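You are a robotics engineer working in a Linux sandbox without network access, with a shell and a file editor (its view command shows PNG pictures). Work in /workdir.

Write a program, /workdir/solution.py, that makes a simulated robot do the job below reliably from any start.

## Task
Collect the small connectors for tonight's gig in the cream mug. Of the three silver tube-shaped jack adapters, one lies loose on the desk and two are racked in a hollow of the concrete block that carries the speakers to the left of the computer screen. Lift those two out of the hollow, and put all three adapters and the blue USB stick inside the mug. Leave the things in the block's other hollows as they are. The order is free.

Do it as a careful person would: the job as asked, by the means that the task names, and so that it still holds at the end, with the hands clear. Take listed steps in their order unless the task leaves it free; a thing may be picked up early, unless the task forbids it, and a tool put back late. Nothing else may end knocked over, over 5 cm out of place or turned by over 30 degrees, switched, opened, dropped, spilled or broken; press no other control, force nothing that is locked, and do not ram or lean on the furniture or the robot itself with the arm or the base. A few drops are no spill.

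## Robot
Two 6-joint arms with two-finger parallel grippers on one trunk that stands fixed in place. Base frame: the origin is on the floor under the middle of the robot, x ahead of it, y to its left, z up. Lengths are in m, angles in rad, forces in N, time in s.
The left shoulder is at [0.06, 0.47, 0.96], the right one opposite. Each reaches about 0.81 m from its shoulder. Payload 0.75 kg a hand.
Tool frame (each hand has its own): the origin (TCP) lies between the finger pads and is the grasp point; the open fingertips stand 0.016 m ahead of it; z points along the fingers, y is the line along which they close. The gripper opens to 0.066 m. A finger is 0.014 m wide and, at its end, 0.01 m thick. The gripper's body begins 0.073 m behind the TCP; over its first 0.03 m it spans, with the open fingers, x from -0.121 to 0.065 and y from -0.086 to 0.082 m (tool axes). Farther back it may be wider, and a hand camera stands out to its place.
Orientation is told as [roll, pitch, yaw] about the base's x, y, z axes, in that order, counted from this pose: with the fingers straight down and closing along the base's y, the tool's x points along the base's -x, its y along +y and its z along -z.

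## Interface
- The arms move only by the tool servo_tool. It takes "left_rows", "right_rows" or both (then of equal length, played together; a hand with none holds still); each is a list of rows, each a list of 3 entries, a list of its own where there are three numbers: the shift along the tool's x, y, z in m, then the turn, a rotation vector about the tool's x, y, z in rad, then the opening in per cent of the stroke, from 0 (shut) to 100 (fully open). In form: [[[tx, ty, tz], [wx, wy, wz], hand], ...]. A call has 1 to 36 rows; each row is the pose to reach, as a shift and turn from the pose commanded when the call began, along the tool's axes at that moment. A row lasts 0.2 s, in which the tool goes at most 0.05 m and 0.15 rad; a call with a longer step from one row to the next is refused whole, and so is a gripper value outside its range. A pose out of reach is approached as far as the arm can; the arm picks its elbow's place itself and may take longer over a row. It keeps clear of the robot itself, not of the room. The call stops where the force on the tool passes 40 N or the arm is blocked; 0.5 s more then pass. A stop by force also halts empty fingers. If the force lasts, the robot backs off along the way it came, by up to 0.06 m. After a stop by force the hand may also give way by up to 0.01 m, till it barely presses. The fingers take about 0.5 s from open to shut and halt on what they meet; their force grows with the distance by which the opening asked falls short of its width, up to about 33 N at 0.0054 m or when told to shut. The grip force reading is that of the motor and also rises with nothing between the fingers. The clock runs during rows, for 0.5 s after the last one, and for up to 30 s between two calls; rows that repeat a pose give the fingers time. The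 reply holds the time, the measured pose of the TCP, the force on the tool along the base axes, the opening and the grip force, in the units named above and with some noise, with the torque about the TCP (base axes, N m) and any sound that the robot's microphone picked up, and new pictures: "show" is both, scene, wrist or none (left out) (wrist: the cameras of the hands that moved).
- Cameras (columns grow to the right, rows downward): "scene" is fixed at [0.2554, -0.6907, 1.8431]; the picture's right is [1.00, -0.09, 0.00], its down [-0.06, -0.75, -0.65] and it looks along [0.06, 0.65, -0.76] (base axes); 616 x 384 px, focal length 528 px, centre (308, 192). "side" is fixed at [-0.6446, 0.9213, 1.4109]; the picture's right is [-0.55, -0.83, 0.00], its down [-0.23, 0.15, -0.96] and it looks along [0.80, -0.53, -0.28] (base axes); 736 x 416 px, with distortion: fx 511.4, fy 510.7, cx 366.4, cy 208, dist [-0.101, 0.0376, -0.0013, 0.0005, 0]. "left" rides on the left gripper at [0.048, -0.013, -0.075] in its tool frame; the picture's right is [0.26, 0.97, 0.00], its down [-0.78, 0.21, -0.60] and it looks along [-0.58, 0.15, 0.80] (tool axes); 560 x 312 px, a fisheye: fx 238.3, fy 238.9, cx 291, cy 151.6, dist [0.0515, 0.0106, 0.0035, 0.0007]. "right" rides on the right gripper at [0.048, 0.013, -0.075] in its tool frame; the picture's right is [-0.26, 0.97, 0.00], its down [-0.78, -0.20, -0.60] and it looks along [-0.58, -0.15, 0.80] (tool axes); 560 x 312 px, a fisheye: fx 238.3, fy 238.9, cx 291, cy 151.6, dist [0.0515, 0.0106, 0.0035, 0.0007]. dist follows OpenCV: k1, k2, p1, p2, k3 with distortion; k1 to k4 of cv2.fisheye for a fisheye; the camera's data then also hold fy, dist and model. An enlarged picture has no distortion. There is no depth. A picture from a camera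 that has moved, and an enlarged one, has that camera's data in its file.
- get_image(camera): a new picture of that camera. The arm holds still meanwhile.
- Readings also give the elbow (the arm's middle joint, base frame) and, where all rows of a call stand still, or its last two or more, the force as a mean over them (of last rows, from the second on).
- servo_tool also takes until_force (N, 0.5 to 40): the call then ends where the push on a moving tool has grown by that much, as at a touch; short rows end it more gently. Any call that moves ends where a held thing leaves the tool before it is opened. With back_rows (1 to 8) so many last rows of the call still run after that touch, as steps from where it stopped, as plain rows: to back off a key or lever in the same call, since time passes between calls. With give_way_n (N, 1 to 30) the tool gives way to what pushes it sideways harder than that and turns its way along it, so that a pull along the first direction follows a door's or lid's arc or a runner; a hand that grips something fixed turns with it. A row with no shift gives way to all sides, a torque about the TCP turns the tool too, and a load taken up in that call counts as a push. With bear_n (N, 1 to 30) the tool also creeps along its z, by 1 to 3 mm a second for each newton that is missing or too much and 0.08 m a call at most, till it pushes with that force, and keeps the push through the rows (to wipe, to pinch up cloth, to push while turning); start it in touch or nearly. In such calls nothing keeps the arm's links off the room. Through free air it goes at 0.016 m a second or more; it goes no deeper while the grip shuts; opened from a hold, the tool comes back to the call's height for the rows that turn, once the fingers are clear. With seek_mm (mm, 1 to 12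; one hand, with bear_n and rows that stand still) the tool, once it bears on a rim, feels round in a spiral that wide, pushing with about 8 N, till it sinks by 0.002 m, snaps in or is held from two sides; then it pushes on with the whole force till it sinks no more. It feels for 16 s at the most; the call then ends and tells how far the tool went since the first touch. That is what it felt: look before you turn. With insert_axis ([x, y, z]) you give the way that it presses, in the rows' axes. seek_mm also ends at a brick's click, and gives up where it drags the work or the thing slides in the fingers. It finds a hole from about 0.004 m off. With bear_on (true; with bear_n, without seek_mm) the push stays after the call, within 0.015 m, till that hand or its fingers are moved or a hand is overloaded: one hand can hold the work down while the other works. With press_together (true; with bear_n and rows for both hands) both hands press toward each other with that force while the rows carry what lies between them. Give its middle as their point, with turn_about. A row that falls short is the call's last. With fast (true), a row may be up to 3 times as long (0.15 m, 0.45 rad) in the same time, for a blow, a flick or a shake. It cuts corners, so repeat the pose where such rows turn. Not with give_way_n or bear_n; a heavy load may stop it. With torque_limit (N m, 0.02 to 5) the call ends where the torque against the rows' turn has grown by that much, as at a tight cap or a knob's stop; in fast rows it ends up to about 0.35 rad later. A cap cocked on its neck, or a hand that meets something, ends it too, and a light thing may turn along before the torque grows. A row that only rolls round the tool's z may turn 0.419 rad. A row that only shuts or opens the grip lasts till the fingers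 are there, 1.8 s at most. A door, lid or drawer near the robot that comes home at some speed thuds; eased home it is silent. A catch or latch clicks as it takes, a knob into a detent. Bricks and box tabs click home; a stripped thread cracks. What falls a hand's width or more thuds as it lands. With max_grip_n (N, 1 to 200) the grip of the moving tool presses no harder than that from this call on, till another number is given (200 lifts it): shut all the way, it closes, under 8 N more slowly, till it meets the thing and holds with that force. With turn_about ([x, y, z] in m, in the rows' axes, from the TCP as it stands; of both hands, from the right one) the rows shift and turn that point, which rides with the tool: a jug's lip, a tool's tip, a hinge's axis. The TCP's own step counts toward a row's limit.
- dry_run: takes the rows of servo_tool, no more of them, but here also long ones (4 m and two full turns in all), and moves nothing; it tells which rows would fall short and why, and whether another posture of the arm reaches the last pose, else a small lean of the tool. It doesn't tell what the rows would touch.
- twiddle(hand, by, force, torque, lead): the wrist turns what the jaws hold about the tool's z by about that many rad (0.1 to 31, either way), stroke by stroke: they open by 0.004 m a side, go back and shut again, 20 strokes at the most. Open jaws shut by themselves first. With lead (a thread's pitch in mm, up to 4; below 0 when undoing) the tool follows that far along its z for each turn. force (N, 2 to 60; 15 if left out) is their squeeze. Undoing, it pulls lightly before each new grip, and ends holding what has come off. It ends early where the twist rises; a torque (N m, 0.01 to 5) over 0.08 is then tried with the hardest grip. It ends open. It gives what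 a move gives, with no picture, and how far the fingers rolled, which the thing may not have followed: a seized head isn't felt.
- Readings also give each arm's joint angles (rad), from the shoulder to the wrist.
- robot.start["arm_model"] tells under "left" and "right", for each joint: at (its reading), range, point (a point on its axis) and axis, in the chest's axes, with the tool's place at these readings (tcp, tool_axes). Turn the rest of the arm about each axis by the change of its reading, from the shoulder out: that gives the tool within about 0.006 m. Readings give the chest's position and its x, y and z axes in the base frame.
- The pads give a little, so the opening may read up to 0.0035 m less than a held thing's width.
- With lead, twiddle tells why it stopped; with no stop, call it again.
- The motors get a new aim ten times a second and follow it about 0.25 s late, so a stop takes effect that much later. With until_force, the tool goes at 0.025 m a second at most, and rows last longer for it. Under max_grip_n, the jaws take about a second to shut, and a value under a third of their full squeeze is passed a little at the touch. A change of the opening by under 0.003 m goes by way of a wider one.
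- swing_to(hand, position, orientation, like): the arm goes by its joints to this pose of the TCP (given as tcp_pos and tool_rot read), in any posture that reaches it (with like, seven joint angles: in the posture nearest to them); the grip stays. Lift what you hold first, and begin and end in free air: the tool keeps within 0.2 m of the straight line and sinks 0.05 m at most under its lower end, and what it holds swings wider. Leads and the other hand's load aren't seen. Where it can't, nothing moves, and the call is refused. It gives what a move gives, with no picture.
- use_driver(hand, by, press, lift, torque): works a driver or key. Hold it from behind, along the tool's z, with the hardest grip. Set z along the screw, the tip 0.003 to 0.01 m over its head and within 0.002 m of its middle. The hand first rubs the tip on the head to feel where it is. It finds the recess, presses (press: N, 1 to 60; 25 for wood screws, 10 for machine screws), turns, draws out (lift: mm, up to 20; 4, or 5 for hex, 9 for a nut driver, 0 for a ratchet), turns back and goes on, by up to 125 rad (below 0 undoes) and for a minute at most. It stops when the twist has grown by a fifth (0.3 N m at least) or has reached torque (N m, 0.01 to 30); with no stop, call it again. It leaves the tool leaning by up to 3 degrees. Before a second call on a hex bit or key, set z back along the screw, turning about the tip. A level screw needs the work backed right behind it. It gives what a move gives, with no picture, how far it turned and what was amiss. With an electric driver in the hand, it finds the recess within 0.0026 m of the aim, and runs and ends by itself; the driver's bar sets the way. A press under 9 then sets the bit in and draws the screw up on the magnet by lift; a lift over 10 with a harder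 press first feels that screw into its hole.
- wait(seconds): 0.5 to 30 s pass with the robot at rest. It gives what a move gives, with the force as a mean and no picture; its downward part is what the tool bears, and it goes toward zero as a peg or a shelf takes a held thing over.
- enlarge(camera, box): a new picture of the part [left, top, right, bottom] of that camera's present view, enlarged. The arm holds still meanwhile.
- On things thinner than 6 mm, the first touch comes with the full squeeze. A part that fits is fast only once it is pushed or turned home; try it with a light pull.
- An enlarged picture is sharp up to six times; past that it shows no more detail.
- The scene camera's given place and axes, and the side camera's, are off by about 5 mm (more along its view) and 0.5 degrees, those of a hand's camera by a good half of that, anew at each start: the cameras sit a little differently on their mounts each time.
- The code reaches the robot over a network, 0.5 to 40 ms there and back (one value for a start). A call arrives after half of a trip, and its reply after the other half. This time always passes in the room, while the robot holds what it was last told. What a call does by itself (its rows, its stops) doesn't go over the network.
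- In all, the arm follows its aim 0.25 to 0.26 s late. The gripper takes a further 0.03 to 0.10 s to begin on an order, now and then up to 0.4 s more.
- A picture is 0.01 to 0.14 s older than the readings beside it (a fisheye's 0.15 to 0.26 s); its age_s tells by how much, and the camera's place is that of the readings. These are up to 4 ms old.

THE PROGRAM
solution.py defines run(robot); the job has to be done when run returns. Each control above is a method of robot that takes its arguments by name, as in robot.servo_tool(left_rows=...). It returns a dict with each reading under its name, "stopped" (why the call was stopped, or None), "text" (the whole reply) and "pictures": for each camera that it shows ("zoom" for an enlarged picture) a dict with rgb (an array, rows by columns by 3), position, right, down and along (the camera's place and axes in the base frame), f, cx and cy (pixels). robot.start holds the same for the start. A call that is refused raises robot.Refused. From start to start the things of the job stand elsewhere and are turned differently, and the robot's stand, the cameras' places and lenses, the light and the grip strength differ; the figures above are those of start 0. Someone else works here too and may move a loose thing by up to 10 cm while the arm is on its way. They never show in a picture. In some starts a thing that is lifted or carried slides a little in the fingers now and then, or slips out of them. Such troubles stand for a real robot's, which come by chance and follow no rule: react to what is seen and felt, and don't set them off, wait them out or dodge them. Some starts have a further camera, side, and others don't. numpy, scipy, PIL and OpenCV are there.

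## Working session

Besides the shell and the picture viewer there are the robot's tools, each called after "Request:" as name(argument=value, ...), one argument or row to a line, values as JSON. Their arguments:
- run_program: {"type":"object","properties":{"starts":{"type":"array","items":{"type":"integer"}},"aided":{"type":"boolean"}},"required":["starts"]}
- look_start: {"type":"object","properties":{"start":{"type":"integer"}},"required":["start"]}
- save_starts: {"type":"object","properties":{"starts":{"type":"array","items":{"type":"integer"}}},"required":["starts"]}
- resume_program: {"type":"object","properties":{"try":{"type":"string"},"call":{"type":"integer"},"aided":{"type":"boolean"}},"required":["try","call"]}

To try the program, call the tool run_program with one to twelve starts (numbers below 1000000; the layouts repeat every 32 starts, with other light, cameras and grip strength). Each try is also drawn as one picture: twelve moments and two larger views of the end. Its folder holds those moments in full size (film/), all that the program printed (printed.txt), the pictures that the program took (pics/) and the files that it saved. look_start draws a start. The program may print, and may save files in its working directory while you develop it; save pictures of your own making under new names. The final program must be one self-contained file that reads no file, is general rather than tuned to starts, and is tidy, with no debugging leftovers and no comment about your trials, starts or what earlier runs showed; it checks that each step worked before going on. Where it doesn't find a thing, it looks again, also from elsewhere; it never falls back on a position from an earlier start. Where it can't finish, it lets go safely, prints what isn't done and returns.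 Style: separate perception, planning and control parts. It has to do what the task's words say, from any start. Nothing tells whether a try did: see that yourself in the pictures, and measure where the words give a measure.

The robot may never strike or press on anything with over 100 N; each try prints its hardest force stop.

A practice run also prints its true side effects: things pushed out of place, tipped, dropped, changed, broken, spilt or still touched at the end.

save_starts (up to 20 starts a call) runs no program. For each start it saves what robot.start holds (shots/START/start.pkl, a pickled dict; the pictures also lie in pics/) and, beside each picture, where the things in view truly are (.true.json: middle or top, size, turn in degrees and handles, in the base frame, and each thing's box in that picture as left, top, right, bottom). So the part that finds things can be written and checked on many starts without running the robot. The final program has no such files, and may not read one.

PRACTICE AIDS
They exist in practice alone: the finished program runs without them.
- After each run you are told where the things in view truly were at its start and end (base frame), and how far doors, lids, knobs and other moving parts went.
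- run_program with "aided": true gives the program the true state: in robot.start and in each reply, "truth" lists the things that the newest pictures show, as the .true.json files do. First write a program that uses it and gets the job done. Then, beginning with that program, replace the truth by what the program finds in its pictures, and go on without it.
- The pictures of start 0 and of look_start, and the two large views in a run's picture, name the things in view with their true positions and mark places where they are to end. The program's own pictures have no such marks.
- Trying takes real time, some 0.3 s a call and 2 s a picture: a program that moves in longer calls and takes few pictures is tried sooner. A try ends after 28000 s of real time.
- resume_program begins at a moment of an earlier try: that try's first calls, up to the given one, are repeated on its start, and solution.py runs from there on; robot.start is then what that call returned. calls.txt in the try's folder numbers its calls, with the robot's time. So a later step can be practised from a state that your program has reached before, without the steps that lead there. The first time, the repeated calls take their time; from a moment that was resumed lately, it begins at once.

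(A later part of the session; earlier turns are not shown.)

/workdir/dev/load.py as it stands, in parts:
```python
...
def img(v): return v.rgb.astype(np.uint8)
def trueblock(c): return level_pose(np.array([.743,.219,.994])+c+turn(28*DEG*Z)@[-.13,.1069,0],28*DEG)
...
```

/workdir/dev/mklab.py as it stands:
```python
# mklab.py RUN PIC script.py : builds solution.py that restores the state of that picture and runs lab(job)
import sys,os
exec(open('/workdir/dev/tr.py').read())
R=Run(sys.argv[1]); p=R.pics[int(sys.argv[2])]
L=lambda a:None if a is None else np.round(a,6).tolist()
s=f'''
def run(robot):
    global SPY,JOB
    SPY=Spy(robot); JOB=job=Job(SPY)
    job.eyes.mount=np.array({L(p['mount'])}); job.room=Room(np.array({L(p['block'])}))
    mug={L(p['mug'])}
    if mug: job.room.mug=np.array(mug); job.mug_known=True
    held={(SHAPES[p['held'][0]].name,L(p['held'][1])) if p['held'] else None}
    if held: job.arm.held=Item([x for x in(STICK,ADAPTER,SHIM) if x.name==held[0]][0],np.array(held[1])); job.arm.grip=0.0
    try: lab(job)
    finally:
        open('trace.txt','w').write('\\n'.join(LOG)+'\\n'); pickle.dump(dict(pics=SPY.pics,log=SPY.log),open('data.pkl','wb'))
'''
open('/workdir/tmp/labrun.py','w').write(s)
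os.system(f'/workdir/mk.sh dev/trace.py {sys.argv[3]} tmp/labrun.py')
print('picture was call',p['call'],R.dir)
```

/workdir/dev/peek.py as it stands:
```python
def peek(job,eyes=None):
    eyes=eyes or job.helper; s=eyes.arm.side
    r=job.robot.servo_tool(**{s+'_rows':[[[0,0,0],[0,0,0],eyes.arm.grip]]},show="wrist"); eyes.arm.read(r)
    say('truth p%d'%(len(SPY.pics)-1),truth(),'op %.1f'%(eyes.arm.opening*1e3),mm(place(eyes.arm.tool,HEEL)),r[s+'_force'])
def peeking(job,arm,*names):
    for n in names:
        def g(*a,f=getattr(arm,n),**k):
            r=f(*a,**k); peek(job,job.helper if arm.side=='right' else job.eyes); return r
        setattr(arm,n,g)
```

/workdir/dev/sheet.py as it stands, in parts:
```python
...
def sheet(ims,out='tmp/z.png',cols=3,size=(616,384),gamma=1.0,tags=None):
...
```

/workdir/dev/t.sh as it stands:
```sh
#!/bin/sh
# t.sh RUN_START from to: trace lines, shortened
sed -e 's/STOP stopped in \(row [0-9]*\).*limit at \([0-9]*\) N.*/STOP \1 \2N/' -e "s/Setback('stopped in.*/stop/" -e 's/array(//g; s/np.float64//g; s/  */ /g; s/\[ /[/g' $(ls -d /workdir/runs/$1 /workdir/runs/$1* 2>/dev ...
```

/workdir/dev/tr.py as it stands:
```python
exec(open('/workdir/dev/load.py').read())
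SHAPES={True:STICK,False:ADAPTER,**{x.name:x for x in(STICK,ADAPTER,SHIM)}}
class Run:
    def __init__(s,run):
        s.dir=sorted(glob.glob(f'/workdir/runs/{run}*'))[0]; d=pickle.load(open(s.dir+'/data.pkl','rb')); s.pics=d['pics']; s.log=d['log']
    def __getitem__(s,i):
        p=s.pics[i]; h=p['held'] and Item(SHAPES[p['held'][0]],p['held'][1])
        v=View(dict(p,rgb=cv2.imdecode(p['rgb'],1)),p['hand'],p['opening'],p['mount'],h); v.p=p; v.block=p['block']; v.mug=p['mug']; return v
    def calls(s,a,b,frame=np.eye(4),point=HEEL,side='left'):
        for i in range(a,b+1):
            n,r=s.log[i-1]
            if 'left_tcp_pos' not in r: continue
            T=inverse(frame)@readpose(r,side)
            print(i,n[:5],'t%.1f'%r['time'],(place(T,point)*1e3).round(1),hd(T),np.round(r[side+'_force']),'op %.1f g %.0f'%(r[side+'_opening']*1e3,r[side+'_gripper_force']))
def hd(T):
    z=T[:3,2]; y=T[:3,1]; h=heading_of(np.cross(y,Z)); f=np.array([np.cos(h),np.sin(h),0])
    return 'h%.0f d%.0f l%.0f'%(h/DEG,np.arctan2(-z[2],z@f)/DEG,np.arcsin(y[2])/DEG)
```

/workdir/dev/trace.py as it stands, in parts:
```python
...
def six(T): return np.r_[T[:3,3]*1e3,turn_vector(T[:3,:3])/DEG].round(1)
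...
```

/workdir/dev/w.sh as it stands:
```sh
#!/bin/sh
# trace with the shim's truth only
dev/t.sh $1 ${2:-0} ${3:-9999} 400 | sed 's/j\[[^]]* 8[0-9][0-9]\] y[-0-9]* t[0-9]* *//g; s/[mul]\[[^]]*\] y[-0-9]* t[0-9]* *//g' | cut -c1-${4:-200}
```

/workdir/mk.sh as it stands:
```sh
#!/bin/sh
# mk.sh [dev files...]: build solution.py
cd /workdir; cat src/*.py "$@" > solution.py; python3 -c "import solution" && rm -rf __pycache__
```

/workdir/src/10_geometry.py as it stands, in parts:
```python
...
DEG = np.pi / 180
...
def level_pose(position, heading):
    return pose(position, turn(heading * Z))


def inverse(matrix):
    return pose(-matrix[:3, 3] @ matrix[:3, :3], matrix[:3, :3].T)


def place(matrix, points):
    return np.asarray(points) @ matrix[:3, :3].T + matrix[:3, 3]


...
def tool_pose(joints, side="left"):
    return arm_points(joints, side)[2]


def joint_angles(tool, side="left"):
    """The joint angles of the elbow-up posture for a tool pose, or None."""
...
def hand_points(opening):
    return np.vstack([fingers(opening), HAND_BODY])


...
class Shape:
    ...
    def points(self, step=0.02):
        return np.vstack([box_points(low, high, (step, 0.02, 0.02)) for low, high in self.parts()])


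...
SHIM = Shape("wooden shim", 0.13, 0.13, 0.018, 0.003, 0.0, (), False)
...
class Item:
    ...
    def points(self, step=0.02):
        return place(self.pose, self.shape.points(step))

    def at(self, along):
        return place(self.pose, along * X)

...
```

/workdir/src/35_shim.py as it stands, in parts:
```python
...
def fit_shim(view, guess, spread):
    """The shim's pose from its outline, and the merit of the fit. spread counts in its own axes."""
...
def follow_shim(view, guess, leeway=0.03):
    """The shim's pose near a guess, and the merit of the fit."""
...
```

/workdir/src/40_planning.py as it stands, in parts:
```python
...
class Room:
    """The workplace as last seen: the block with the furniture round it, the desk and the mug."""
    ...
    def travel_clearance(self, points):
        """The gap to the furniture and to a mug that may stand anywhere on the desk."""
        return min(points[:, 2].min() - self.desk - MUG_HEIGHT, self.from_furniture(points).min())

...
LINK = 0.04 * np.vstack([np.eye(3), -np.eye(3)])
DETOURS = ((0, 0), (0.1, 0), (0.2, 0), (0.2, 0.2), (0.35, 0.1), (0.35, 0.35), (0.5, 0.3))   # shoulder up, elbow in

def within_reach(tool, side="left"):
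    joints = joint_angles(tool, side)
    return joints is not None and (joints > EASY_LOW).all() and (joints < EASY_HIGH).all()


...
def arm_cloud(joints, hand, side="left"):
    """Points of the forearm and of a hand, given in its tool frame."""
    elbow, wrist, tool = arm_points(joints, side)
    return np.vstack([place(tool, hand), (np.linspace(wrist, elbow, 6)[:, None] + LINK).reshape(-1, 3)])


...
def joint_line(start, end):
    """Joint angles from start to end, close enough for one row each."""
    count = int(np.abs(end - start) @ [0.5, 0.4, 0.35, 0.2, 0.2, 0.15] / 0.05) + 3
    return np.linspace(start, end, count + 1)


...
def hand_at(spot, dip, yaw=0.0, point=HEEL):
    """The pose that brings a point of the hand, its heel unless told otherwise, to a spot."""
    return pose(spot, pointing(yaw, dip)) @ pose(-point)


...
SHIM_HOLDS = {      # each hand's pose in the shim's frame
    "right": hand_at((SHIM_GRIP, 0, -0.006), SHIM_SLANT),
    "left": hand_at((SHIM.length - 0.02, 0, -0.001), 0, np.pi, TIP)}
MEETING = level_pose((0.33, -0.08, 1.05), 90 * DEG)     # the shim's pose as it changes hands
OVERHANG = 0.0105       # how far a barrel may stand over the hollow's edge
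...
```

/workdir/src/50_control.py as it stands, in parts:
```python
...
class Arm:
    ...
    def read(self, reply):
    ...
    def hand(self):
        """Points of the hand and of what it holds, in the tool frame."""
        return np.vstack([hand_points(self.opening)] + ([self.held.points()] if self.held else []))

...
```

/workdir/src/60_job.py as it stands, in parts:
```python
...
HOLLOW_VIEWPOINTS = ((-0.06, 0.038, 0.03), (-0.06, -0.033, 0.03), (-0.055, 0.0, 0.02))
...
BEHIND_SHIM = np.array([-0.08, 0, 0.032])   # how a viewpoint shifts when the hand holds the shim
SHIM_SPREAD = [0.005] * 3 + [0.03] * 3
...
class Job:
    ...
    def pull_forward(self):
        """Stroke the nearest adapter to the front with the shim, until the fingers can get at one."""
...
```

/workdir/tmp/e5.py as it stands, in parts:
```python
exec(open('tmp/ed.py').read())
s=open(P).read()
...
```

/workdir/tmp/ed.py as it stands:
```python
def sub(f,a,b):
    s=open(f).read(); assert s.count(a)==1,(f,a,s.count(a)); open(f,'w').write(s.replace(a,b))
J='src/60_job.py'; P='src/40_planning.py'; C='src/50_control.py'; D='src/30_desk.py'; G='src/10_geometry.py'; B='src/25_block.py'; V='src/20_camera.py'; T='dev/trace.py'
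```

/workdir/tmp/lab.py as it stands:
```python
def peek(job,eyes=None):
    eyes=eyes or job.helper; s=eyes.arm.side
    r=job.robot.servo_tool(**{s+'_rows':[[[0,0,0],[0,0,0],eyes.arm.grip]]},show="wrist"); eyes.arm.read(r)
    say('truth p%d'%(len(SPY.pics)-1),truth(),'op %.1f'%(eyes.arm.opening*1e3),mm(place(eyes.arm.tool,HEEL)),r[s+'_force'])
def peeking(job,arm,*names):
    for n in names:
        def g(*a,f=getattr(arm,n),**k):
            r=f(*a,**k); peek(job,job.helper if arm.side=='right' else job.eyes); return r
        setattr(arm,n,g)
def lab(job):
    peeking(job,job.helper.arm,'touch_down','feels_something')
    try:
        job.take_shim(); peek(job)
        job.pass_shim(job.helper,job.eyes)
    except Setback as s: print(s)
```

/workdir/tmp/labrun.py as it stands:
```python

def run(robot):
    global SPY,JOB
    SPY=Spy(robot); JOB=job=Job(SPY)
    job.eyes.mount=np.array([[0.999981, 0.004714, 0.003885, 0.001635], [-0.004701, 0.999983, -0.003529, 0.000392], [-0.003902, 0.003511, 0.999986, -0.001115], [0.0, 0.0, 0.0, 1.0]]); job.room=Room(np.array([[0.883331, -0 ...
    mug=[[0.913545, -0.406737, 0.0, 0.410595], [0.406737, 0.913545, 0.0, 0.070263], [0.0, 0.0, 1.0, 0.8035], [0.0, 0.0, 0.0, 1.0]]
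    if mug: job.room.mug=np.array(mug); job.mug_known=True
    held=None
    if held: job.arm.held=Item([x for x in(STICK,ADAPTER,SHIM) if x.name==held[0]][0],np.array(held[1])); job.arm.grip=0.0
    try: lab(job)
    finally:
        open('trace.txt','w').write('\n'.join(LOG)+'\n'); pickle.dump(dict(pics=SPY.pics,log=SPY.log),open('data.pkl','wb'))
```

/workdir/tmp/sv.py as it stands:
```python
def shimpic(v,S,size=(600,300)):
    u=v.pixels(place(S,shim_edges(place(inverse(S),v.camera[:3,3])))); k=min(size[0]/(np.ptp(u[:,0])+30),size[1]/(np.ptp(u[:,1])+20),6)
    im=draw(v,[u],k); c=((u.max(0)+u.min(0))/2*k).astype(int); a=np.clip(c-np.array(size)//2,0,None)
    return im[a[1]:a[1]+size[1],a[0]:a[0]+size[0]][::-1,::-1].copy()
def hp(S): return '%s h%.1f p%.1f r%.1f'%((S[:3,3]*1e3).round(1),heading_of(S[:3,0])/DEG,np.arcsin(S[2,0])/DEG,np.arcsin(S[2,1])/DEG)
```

View /workdir/tmp/z.png

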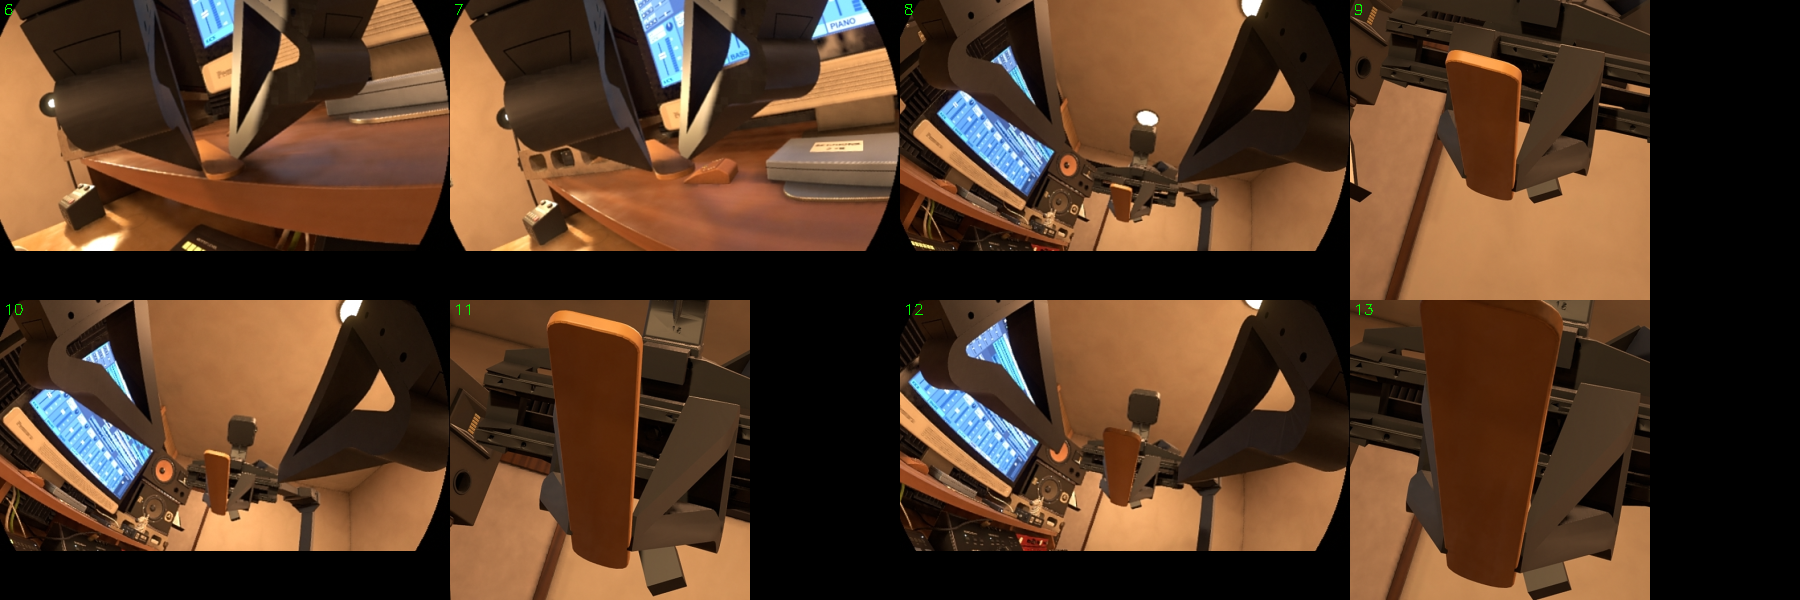

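```bash
cd /workdir; cat dev/peek.py - > tmp/lab.py <<'E'
def lab(job):
    job.arm.held=Item(SHIM,inverse(SHIM_HOLDS['left'])); job.arm.grip=0.0; job.strokes=2
    peeking(job,job.arm,'press')
    try: job.pull_forward()
    except Setback as s: print(s)
E
python3 dev/mklab.py 051 13 tmp/lab.py; tail -2 runs/051*/calls.txt
```

```text
picture was call 48 /workdir/runs/051_start226
171 290.0 s servo_tool
172 292.4 s servo_tool
```

Request:
resume_program(
  try="051_start226",
  call=172,
  aided=true,
)

```text
start 226: the program ran to its end; ended at 294 s after 2 calls; force stops 0; side effects: wooden shim was pushed out of place; wooden shim is still touched; picture: runs/052_start226/film.png
truly, at the start (base frame, m): jack adapter middle [0.642, 0.333, 1.0], turned -58.0 degrees; mug middle [0.426, 0.073, 0.847], turned 24.0 degrees; jack adapter middle [0.664, 0.3, 1.0], turned -60.0 degrees; jack adapter middle [0.474, 0.18, 0.806], turned -90.0 degrees; usb stick middle [0.546, 0.12, 0.804], turned -90.0 degrees; piano e 2 key middle [0.392, -0.047, 0.73], turned to -0.0 degrees (shut 0.0, open 3.0); piano d 2 key middle [0.393, -0.022, 0.731], turned to -0.0 degrees (shut 0.0, open 3.0); piano f 2 key middle [0.391, -0.069, 0.73], turned to -0.0 degrees (shut 0.0, open 3.0); piano c 2 key middle [0.392, 0.002, 0.73], turned to -0.0 degrees (shut 0.0, open 3.0); piano g 2 key middle [0.392, -0.093, 0.73], turned to -0.0 degrees (shut 0.0, open 3.0); piano a 2 key middle [0.392, -0.117, 0.73], turned to -0.0 degrees (shut 0.0, open 3.0); piano b 2 key middle [0.391, -0.141, 0.73], turned to -0.0 degrees (shut 0.0, open 3.0); floor lamp switch middle [0.585, 0.98, 0.991], turned to 24.0 degrees (shut 0.0, open 24.0); interface link button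 middle [0.575, -0.079, 0.836], slid to -0.0 (shut 0.0, open 0.002); piano c 3 key middle [0.392, -0.163, 0.73], turned to -0.0 degrees (shut 0.0, open 3.0); interface mute button middle [0.575, -0.115, 0.836], slid to -0.0 (shut 0.0, open 0.002)
truly, at the end (base frame, m): mug middle [0.426, 0.073, 0.847], turned 24.0 degrees; jack adapter middle [0.474, 0.18, 0.806], turned -90.0 degrees; usb stick middle [0.546, 0.12, 0.804], turned -90.0 degrees; wooden shim middle [0.334, -0.014, 1.05], turned -91.0 degrees; piano c 2 key middle [0.392, 0.002, 0.73], turned to -0.0 degrees (shut 0.0, open 3.0); piano d 2 key middle [0.393, -0.022, 0.731], turned to -0.0 degrees (shut 0.0, open 3.0); piano e 2 key middle [0.392, -0.047, 0.73], turned to -0.0 degrees (shut 0.0, open 3.0); piano f 2 key middle [0.391, -0.069, 0.73], turned to -0.0 degrees (shut 0.0, open 3.0); interface link button middle [0.575, -0.079, 0.836], slid to -0.0 (shut 0.0, open 0.002); piano g 2 key middle [0.392, -0.093, 0.73], turned to -0.0 degrees (shut 0.0, open 3.0); interface mute button middle [0.575, -0.115, 0.836], slid to -0.0 (shut 0.0, open 0.002); piano a 2 key middle [0.392, -0.117, 0.73], turned to -0.0 degrees (shut 0.0, open 3.0); interface cut button middle [0.606, -0.079, 0.842], slid to -0.0 (shut 0.0, open 0.002); piano b 2 key middle [0.391, -0.141, 0.73], turned to -0.0 degrees (shut 0.0, open 3.0); interface phase button middle [0.605, -0.115, 0.842], slid to -0.0 (shut 0.0, open 0.002); interface 48v button middle [0.636, -0.08, 0.848], slid to -0.0 (shut 0.0, open 0.002)
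truly, parts that move: piano e 2 key turns from 0 (shut) to 3 (open) degrees: -0 at the start, -0 to -0 on the way, -0 at the end; piano d 2 key turns from 0 (shut) to 3 (open) degrees: -0 at the start, -0 to -0 on the way, -0 at the end; piano f 2 key turns from 0 (shut) to 3 (open) degrees: -0 at the start, -0 to -0 on the way, -0 at the end; piano c 2 key turns from 0 (shut) to 3 (open) degrees: -0 at the start, -0 to -0 on the way, -0 at the end; piano g 2 key turns from 0 (shut) to 3 (open) degrees: -0 at the start, -0 to -0 on the way, -0 at the end; piano a 2 key turns from 0 (shut) to 3 (open) degrees: -0 at the start, -0 to -0 on the way, -0 at the end; piano b 2 key turns from 0 (shut) to 3 (open) degrees: -0 at the start, -0 to -0 on the way, -0 at the end; floor lamp switch turns from 0 (shut) to 24 (open) degrees: 24 at the start, 24 to 24 on the way, 24 at the end
there is no free route
```

```bash
cd /workdir; cat > tmp/s.py <<'E'
exec(open('/workdir/dev/tr.py').read())
H=Item(SHIM,inverse(SHIM_HOLDS['left'])); hand=np.vstack([hand_points(.017),H.points()])
for dx,dy in ((0,0),(0,-.05),(0,.05),(.05,0),(.05,.05),(.05,.1),(.1,0),(.1,.05)):
    R=Room(trueblock(np.array([dx,dy,0])))
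    a=joint_angles(MEETING@SHIM_HOLDS['left']); G=R.block@hand_at(BEHIND_SHIM+(-.13,0,.05),25*DEG); b=joint_angles(G)
    L=joint_line(a,b); print(dx,dy,b.round(2),[round(R.travel_clearance(arm_cloud(j,hand))*1e3) for j in L[::3]])
    print('   views',[within_reach(R.block@hand_at(BEHIND_SHIM+h,20*DEG)) for h in HOLLOW_VIEWPOINTS])
print(a)
print(np.array([place(tool_pose(j),H.at(0)) for j in L[::3]]).round(2))
E
python3 tmp/s.py
```

```text
0 0 [ 1.19  0.29  1.47 -1.12  1.59  1.79] [88, 83, 79, 49, 6, -33, -65, -86, -92, -85, -61, -20, 39, 104]
   views [np.True_, np.True_, np.True_]
0 -0.05 [ 1.23  0.46  1.21 -1.12  1.66  1.72] [88, 85, 81, 62, 22, -17, -51, -76, -90, -91, -80, -53, -11, 46, 102]
   views [np.True_, np.True_, np.True_]
0 0.05 [ 1.14  0.14  1.68 -1.13  1.52  1.83] [88, 83, 78, 35, -10, -50, -78, -92, -89, -69, -29, 32, 105]
   views [np.True_, np.True_, np.True_]
0.05 0 [ 1.09  0.36  1.36 -1.14  1.51  1.71] [88, 83, 78, 46, 3, -37, -69, -90, -96, -88, -64, -22, 38, 104]
   views [np.True_, np.True_, np.True_]
0.05 0.05 [ 1.03  0.22  1.58 -1.15  1.43  1.75] [88, 82, 75, 27, -19, -59, -86, -97, -90, -64, -16, 54, 106]
   views [np.True_, np.True_, np.True_]
0.05 0.1 [ 0.96  0.08  1.76 -1.17  1.35  1.77] [88, 81, 70, 20, -27, -66, -90, -97, -85, -52, 3, 80]
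   views [np.True_, np.True_, np.True_]
0.1 0 [ 1.    0.46  1.21 -1.14  1.45  1.63] [88, 83, 78, 46, 2, -38, -70, -91, -98, -89, -65, -22, 38, 104]
   views [np.True_, np.True_, np.True_]
0.1 0.05 [ 0.94  0.31  1.44 -1.16  1.36  1.68] [88, 81, 74, 26, -21, -61, -88, -99, -91, -65, -16, 54, 106]
   views [np.True_, np.True_, np.True_]
[ 0.6932  0.2091  2.0566  2.0597  1.0578 -2.3964]
[[ 0.33 -0.08  1.05]
 [ 0.27 -0.08  1.02]
 [ 0.22 -0.07  0.97]
 [ 0.19 -0.04  0.93]
 [ 0.19 -0.    0.88]
 [ 0.2   0.04  0.84]
 [ 0.23  0.09  0.81]
 [ 0.28  0.14  0.8 ]
 [ 0.35  0.18  0.8 ]
 [ 0.42  0.21  0.83]
 [ 0.48  0.24  0.88]
 [ 0.54  0.25  0.95]
 [ 0.58  0.25  1.04]]
```

```bash
cd /workdir; cat > tmp/s.py <<'E'
exec(open('/workdir/dev/tr.py').read())
H=Item(SHIM,inverse(SHIM_HOLDS['left'])); hand=np.vstack([hand_points(.017),H.points()])
for M in (level_pose((.33,-.08,1.05),90*DEG),level_pose((.33,-.05,1.15),90*DEG),level_pose((.36,-.05,1.15),110*DEG)):
  print(joint_angles(M@SHIM_HOLDS['left']),joint_angles(M@SHIM_HOLDS['right'],'right'))
  for det in ((.35,.1,0),(.5,.3,0),(.5,0,0),(.2,0,.8),(.35,0,.5),(.35,0,.9),(.35,.1,.9)):
    o=[]
    for dx,dy in ((0,0),(0,-.05),(0,.05),(.05,0),(.05,.1),(.1,0),(.1,.05)):
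        R=Room(trueblock(np.array([dx,dy,0])))
        a=joint_angles(M@SHIM_HOLDS['left']); G=R.block@hand_at(BEHIND_SHIM+(-.13,0,.05),25*DEG); b=joint_angles(G)
        L=joint_line(a,b); L=L+np.outer(np.sin(np.linspace(0,np.pi,len(L))),[0,-det[0],det[1],0,-det[2],0]); o.append(round(min(R.travel_clearance(arm_cloud(j,hand)) for j in L)*1e3))
    print('  ',det,o)
E
python3 tmp/s.py
```

```text
[ 0.6932  0.2091  2.0566  2.0597  1.0578 -2.3964] [-0.7495  0.0572  1.7425 -0.8352  0.8578  1.2303]
   (0.35, 0.1, 0) [-2, 10, -11, 4, -12, 14, 4]
   (0.5, 0.3, 0) [-13, 3, -26, -6, -30, 5, -9]
   (0.5, 0, 0) [74, 88, 62, 86, 67, 88, 88]
   (0.2, 0, 0.8) [29, 38, 25, 44, 41, 62, 57]
   (0.35, 0, 0.5) [57, 68, 50, 72, 63, 88, 82]
   (0.35, 0, 0.9) [77, 87, 71, 88, 84, 88, 88]
   (0.35, 0.1, 0.9) [56, 68, 49, 73, 64, 88, 83]
[ 0.6238 -0.0175  1.9709  1.8333  0.9981 -2.0311] [-0.8058  0.1097  1.3396 -0.6451  1.0807  0.8933]
   (0.35, 0.1, 0) [39, 53, 28, 49, 31, 63, 52]
   (0.5, 0.3, 0) [23, 42, 8, 35, 7, 50, 34]
   (0.5, 0, 0) [106, 106, 98, 106, 106, 106, 106]
   (0.2, 0, 0.8) [67, 77, 62, 82, 76, 98, 92]
   (0.35, 0, 0.5) [92, 102, 85, 105, 97, 106, 106]
   (0.35, 0, 0.9) [99, 97, 97, 101, 102, 103, 104]
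   (0.35, 0.1, 0.9) [87, 96, 80, 100, 92, 102, 103]
[ 0.8483 -0.1672  2.1376  2.3527  0.54   -2.4292] [-0.6949  0.3543  0.9901 -0.811   1.4618  1.1739]
   (0.35, 0.1, 0) [38, 52, 26, 50, 33, 66, 56]
   (0.5, 0.3, 0) [25, 45, 9, 39, 12, 58, 42]
   (0.5, 0, 0) [99, 106, 88, 106, 98, 106, 106]
   (0.2, 0, 0.8) [61, 72, 56, 77, 70, 93, 87]
   (0.35, 0, 0.5) [84, 95, 76, 99, 89, 106, 106]
   (0.35, 0, 0.9) [94, 101, 87, 103, 100, 104, 105]
   (0.35, 0.1, 0.9) [80, 92, 72, 95, 85, 104, 104]
```

```bash
cd /workdir; python3 - <<'E'
exec(open('tmp/ed.py').read())
sub(P,"(0.35, 0.35), (0.5, 0.3))   # shoulder up, elbow in","(0.35, 0.35), (0.5, 0), (0.5, 0.3))   # shoulder up, elbow in")
sub(P,"(0.33, -0.08, 1.05)","(0.33, -0.07, 1.1)")
E
python3 dev/mklab.py 051 13 tmp/lab.py
```

```text
picture was call 48 /workdir/runs/051_start226
```

Request:
resume_program(
  try="051_start226",
  call=172,
  aided=true,
)

```text
start 226: the program ran to its end; ended at 370 s after 57 calls; force stops 0; side effects: wooden shim was pushed out of place; wooden shim is still touched; picture: runs/053_start226/film.png
truly, at the start (base frame, m): jack adapter middle [0.642, 0.333, 1.0], turned -58.0 degrees; mug middle [0.426, 0.073, 0.847], turned 24.0 degrees; jack adapter middle [0.664, 0.3, 1.0], turned -60.0 degrees; jack adapter middle [0.474, 0.18, 0.806], turned -90.0 degrees; usb stick middle [0.546, 0.12, 0.804], turned -90.0 degrees; piano e 2 key middle [0.392, -0.047, 0.73], turned to -0.0 degrees (shut 0.0, open 3.0); piano d 2 key middle [0.393, -0.022, 0.731], turned to -0.0 degrees (shut 0.0, open 3.0); piano f 2 key middle [0.391, -0.069, 0.73], turned to -0.0 degrees (shut 0.0, open 3.0); piano c 2 key middle [0.392, 0.002, 0.73], turned to -0.0 degrees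 (shut 0.0, open 3.0); piano g 2 key middle [0.392, -0.093, 0.73], turned to -0.0 degrees (shut 0.0, open 3.0); piano a 2 key middle [0.392, -0.117, 0.73], turned to -0.0 degrees (shut 0.0, open 3.0); piano b 2 key middle [0.391, -0.141, 0.73], turned to -0.0 degrees (shut 0.0, open 3.0); floor lamp switch middle [0.585, 0.98, 0.991], turned to 24.0 degrees (shut 0.0, open 24.0); interface link button middle [0.575, -0.079, 0.836], slid to -0.0 (shut 0.0, open 0.002); piano c 3 key middle [0.392, -0.163, 0.73], turned to -0.0 degrees (shut 0.0, open 3.0); interface mute button middle [0.575, -0.115, 0.836], slid to -0.0 (shut 0.0, open 0.002)
truly, at the end (base frame, m): mug middle [0.426, 0.073, 0.847], turned 24.0 degrees; jack adapter middle [0.66, 0.32, 1.0], turned -57.0 degrees; jack adapter middle [0.474, 0.18, 0.806], turned -90.0 degrees; usb stick middle [0.546, 0.12, 0.804], turned -90.0 degrees; wooden shim middle [0.541, 0.259, 1.037], turned 28.0 degrees; recorder record button middle [0.572, 0.292, 0.875], slid to -0.0 (shut 0.0, open 0.002); recorder play button middle [0.568, 0.31, 0.875], slid to -0.0 (shut 0.0, open 0.002); recorder check button middle [0.564, 0.328, 0.875], slid to -0.0 (shut 0.0, open 0.002); pocket tuner middle [0.711, 0.226, 1.013], turned -59.0 degrees; recorder new button middle [0.56, 0.346, 0.875], slid to -0.0 (shut 0.0, open 0.002); recorder power button middle [0.556, 0.364, 0.875], slid to -0.0 (shut 0.0, open 0.002); portable recorder middle [0.588, 0.333, 0.848], turned -78.0 degrees; wooden wedge middle [0.751, 0.119, 1.006], turned -130.0 degrees; concrete block middle [0.793, 0.269, 1.018], turned -62.0 degrees; active speaker middle [0.838, 0.27, 1.184], turned -68.0 degrees; interface mute button middle [0.575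, -0.115, 0.836], slid to -0.0 (shut 0.0, open 0.002)
truly, parts that move: piano e 2 key turns from 0 (shut) to 3 (open) degrees: -0 at the start, -0 to -0 on the way, -0 at the end; piano d 2 key turns from 0 (shut) to 3 (open) degrees: -0 at the start, -0 to -0 on the way, -0 at the end; piano f 2 key turns from 0 (shut) to 3 (open) degrees: -0 at the start, -0 to -0 on the way, -0 at the end; piano c 2 key turns from 0 (shut) to 3 (open) degrees: -0 at the start, -0 to -0 on the way, -0 at the end; piano g 2 key turns from 0 (shut) to 3 (open) degrees: -0 at the start, -0 to -0 on the way, -0 at the end; piano a 2 key turns from 0 (shut) to 3 (open) degrees: -0 at the start, -0 to -0 on the way, -0 at the end; piano b 2 key turns from 0 (shut) to 3 (open) degrees: -0 at the start, -0 to -0 on the way, -0 at the end; floor lamp switch turns from 0 (shut) to 24 (open) degrees: 24 at the start, 24 to 24 on the way, 24 at the end
```

```bash
cd /workdir; dev/w.sh 053; cat > tmp/s.py <<'E'
exec(open('/workdir/dev/tr.py').read()); exec(open('/workdir/tmp/sv.py').read())
R=Run('053'); n=len(R.pics); ims=[img(R[i])[::-1,::-1].copy() for i in (1,2,4,6)]
S=R[7].hand@inverse(SHIM_HOLDS['left'])
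for i in (7,8):
    v=R[i]; v.held=None; S,m=follow_shim(v,S,.008) if i==7 else fit_shim(v,S,SHIM_SPREAD); print(six(inverse(v.hand)@S),m); ims.append(shimpic(v,S,(450,300)))
ims+=[img(R[i])[::-1,::-1].copy() for i in (10,12)]
sheet(ims,cols=4,size=(450,300))
E
python3 tmp/s.py
```

```text
2 pull_forward
2 look_into_hollow
15 find_barrel_faces p6 0.67[82. -2.3 5.2] 0.27[83.2 3.9 7. ] 0.25[119.4 -0.6 6.9] j[722 352 1000] y-56 t90 w[544 260 1038] y28 t19 1.6s
15 plan_barrel_grasp p6 None 0.5s
17 sight_shim p8 [608.4 294.5 1022.9] h-150.3 p14.1 r-1.1 | in hand [5. 1.4 -2.6 0.2 -3.5 -1.1]
17 plan_barrel_grasp p8 h0 d18 l0 heel [22. -2.3 3.8] op 24 gap 3.0 0.4s
17 plan_stroke p8 [('h0 d12 l0', [114.2, -2.3, 18.1]), 'slope 8.5'), ('h0 d15 l0', [114.3, -2.3, 8.1]), 'slope 11.5'), ('h0 d15 l0', [38.3, -2.3, 6.1]), 'slope 11.5')] 1.0s
27 steer p11 heel [-125.7 -1.7 33.5] miss [0.9 -0.2 1.6] F [-4. 2. -2.]
35 steer p13 heel [-39.3 -4.7 32.5] miss [1.3 -0.9 0.6] F [-1. 3. -4.]
41 steer p15 heel [0.1 -4.5 32.3] miss [0.4 -0.7 0.4] F [-3. 2. -4.]
43 truth p16 j[722 352 1000] y-56 t90 w[667 318 1022] y28 t14 op 16.7 [632.7 297.4 1027.6] [1.7, -3.3, -7.4]
45 truth p17 j[660 320 1000] y-58 t90 w[601 287 1019] y28 t11 op 16.7 [566.9 265. 1022.6] [14.9, -10.6, -2.3]
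46 look_into_hollow
57 find_barrel_faces p23 0.66[11.9 -1.2 6.3] 0.26[57.3 1. 6.9] 0.23[42.9 5.9 6. ] j[660 320 1000] y-57 t90 w[541 259 1037] y28 t20 2.3s
57 plan_barrel_grasp p23 h0 d18 l0 heel [23.9 -1.2 3.8] op 24 gap 3.0 0.6s
[  -4.     1.1  130.7  131.7   -0.7 -122. ] 0.7738990127754994
[  -3.9    1.5  130.8  130.4   -1.1 -122.7] 0.6978664472569086
```

View /workdir/tmp/z.png

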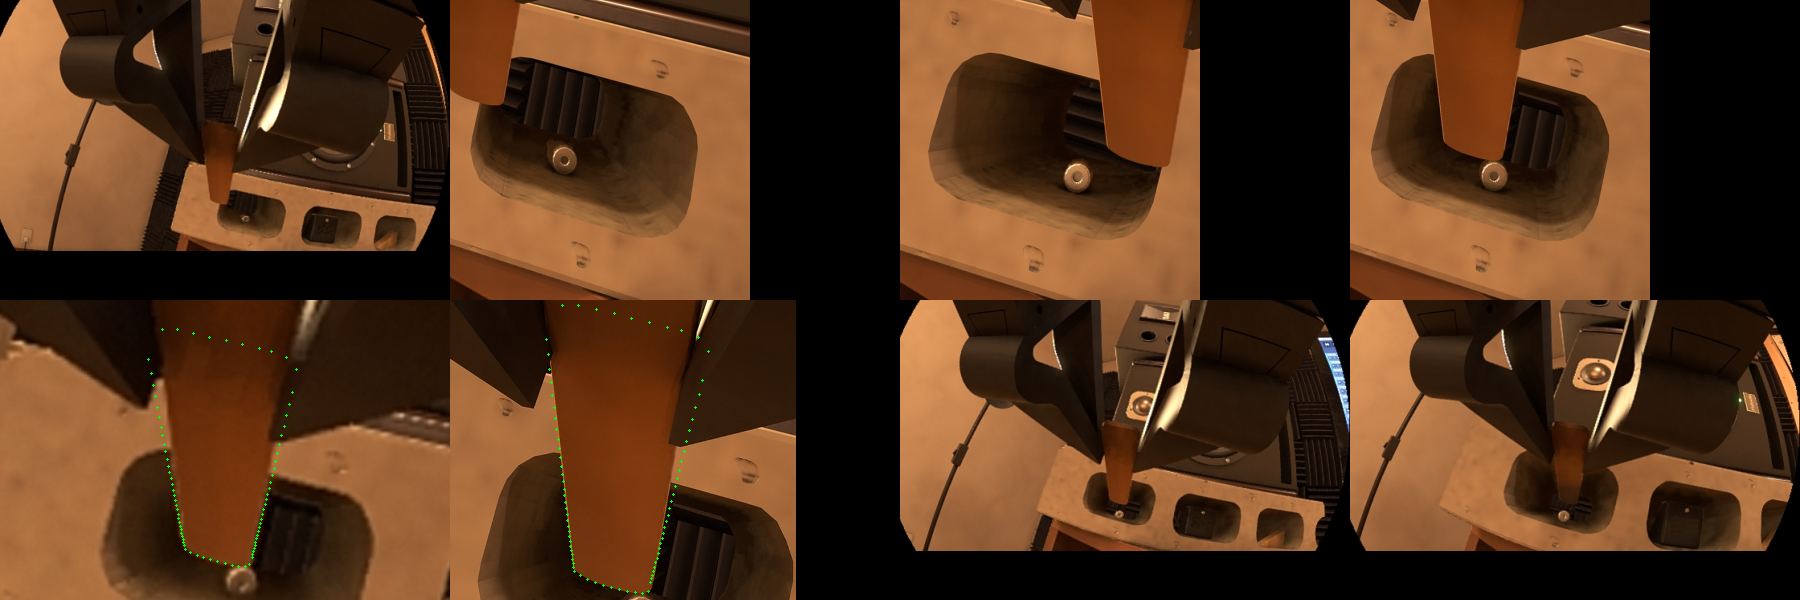

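```bash
cd /workdir; ls; wc -l src/*; cat mk.sh
```

```text
dev
mk.sh
mont.py
pics
runs
shots
solution.py
src
start0
summ.py
tmp
  313 src/10_geometry.py
  172 src/20_camera.py
  100 src/25_block.py
  195 src/30_desk.py
   67 src/35_shim.py
  419 src/40_planning.py
  206 src/50_control.py
  505 src/60_job.py
 1977 total
#!/bin/sh
# mk.sh [dev files...]: build solution.py
cd /workdir; cat src/*.py "$@" > solution.py; python3 -c "import solution" && rm -rf __pycache__
```

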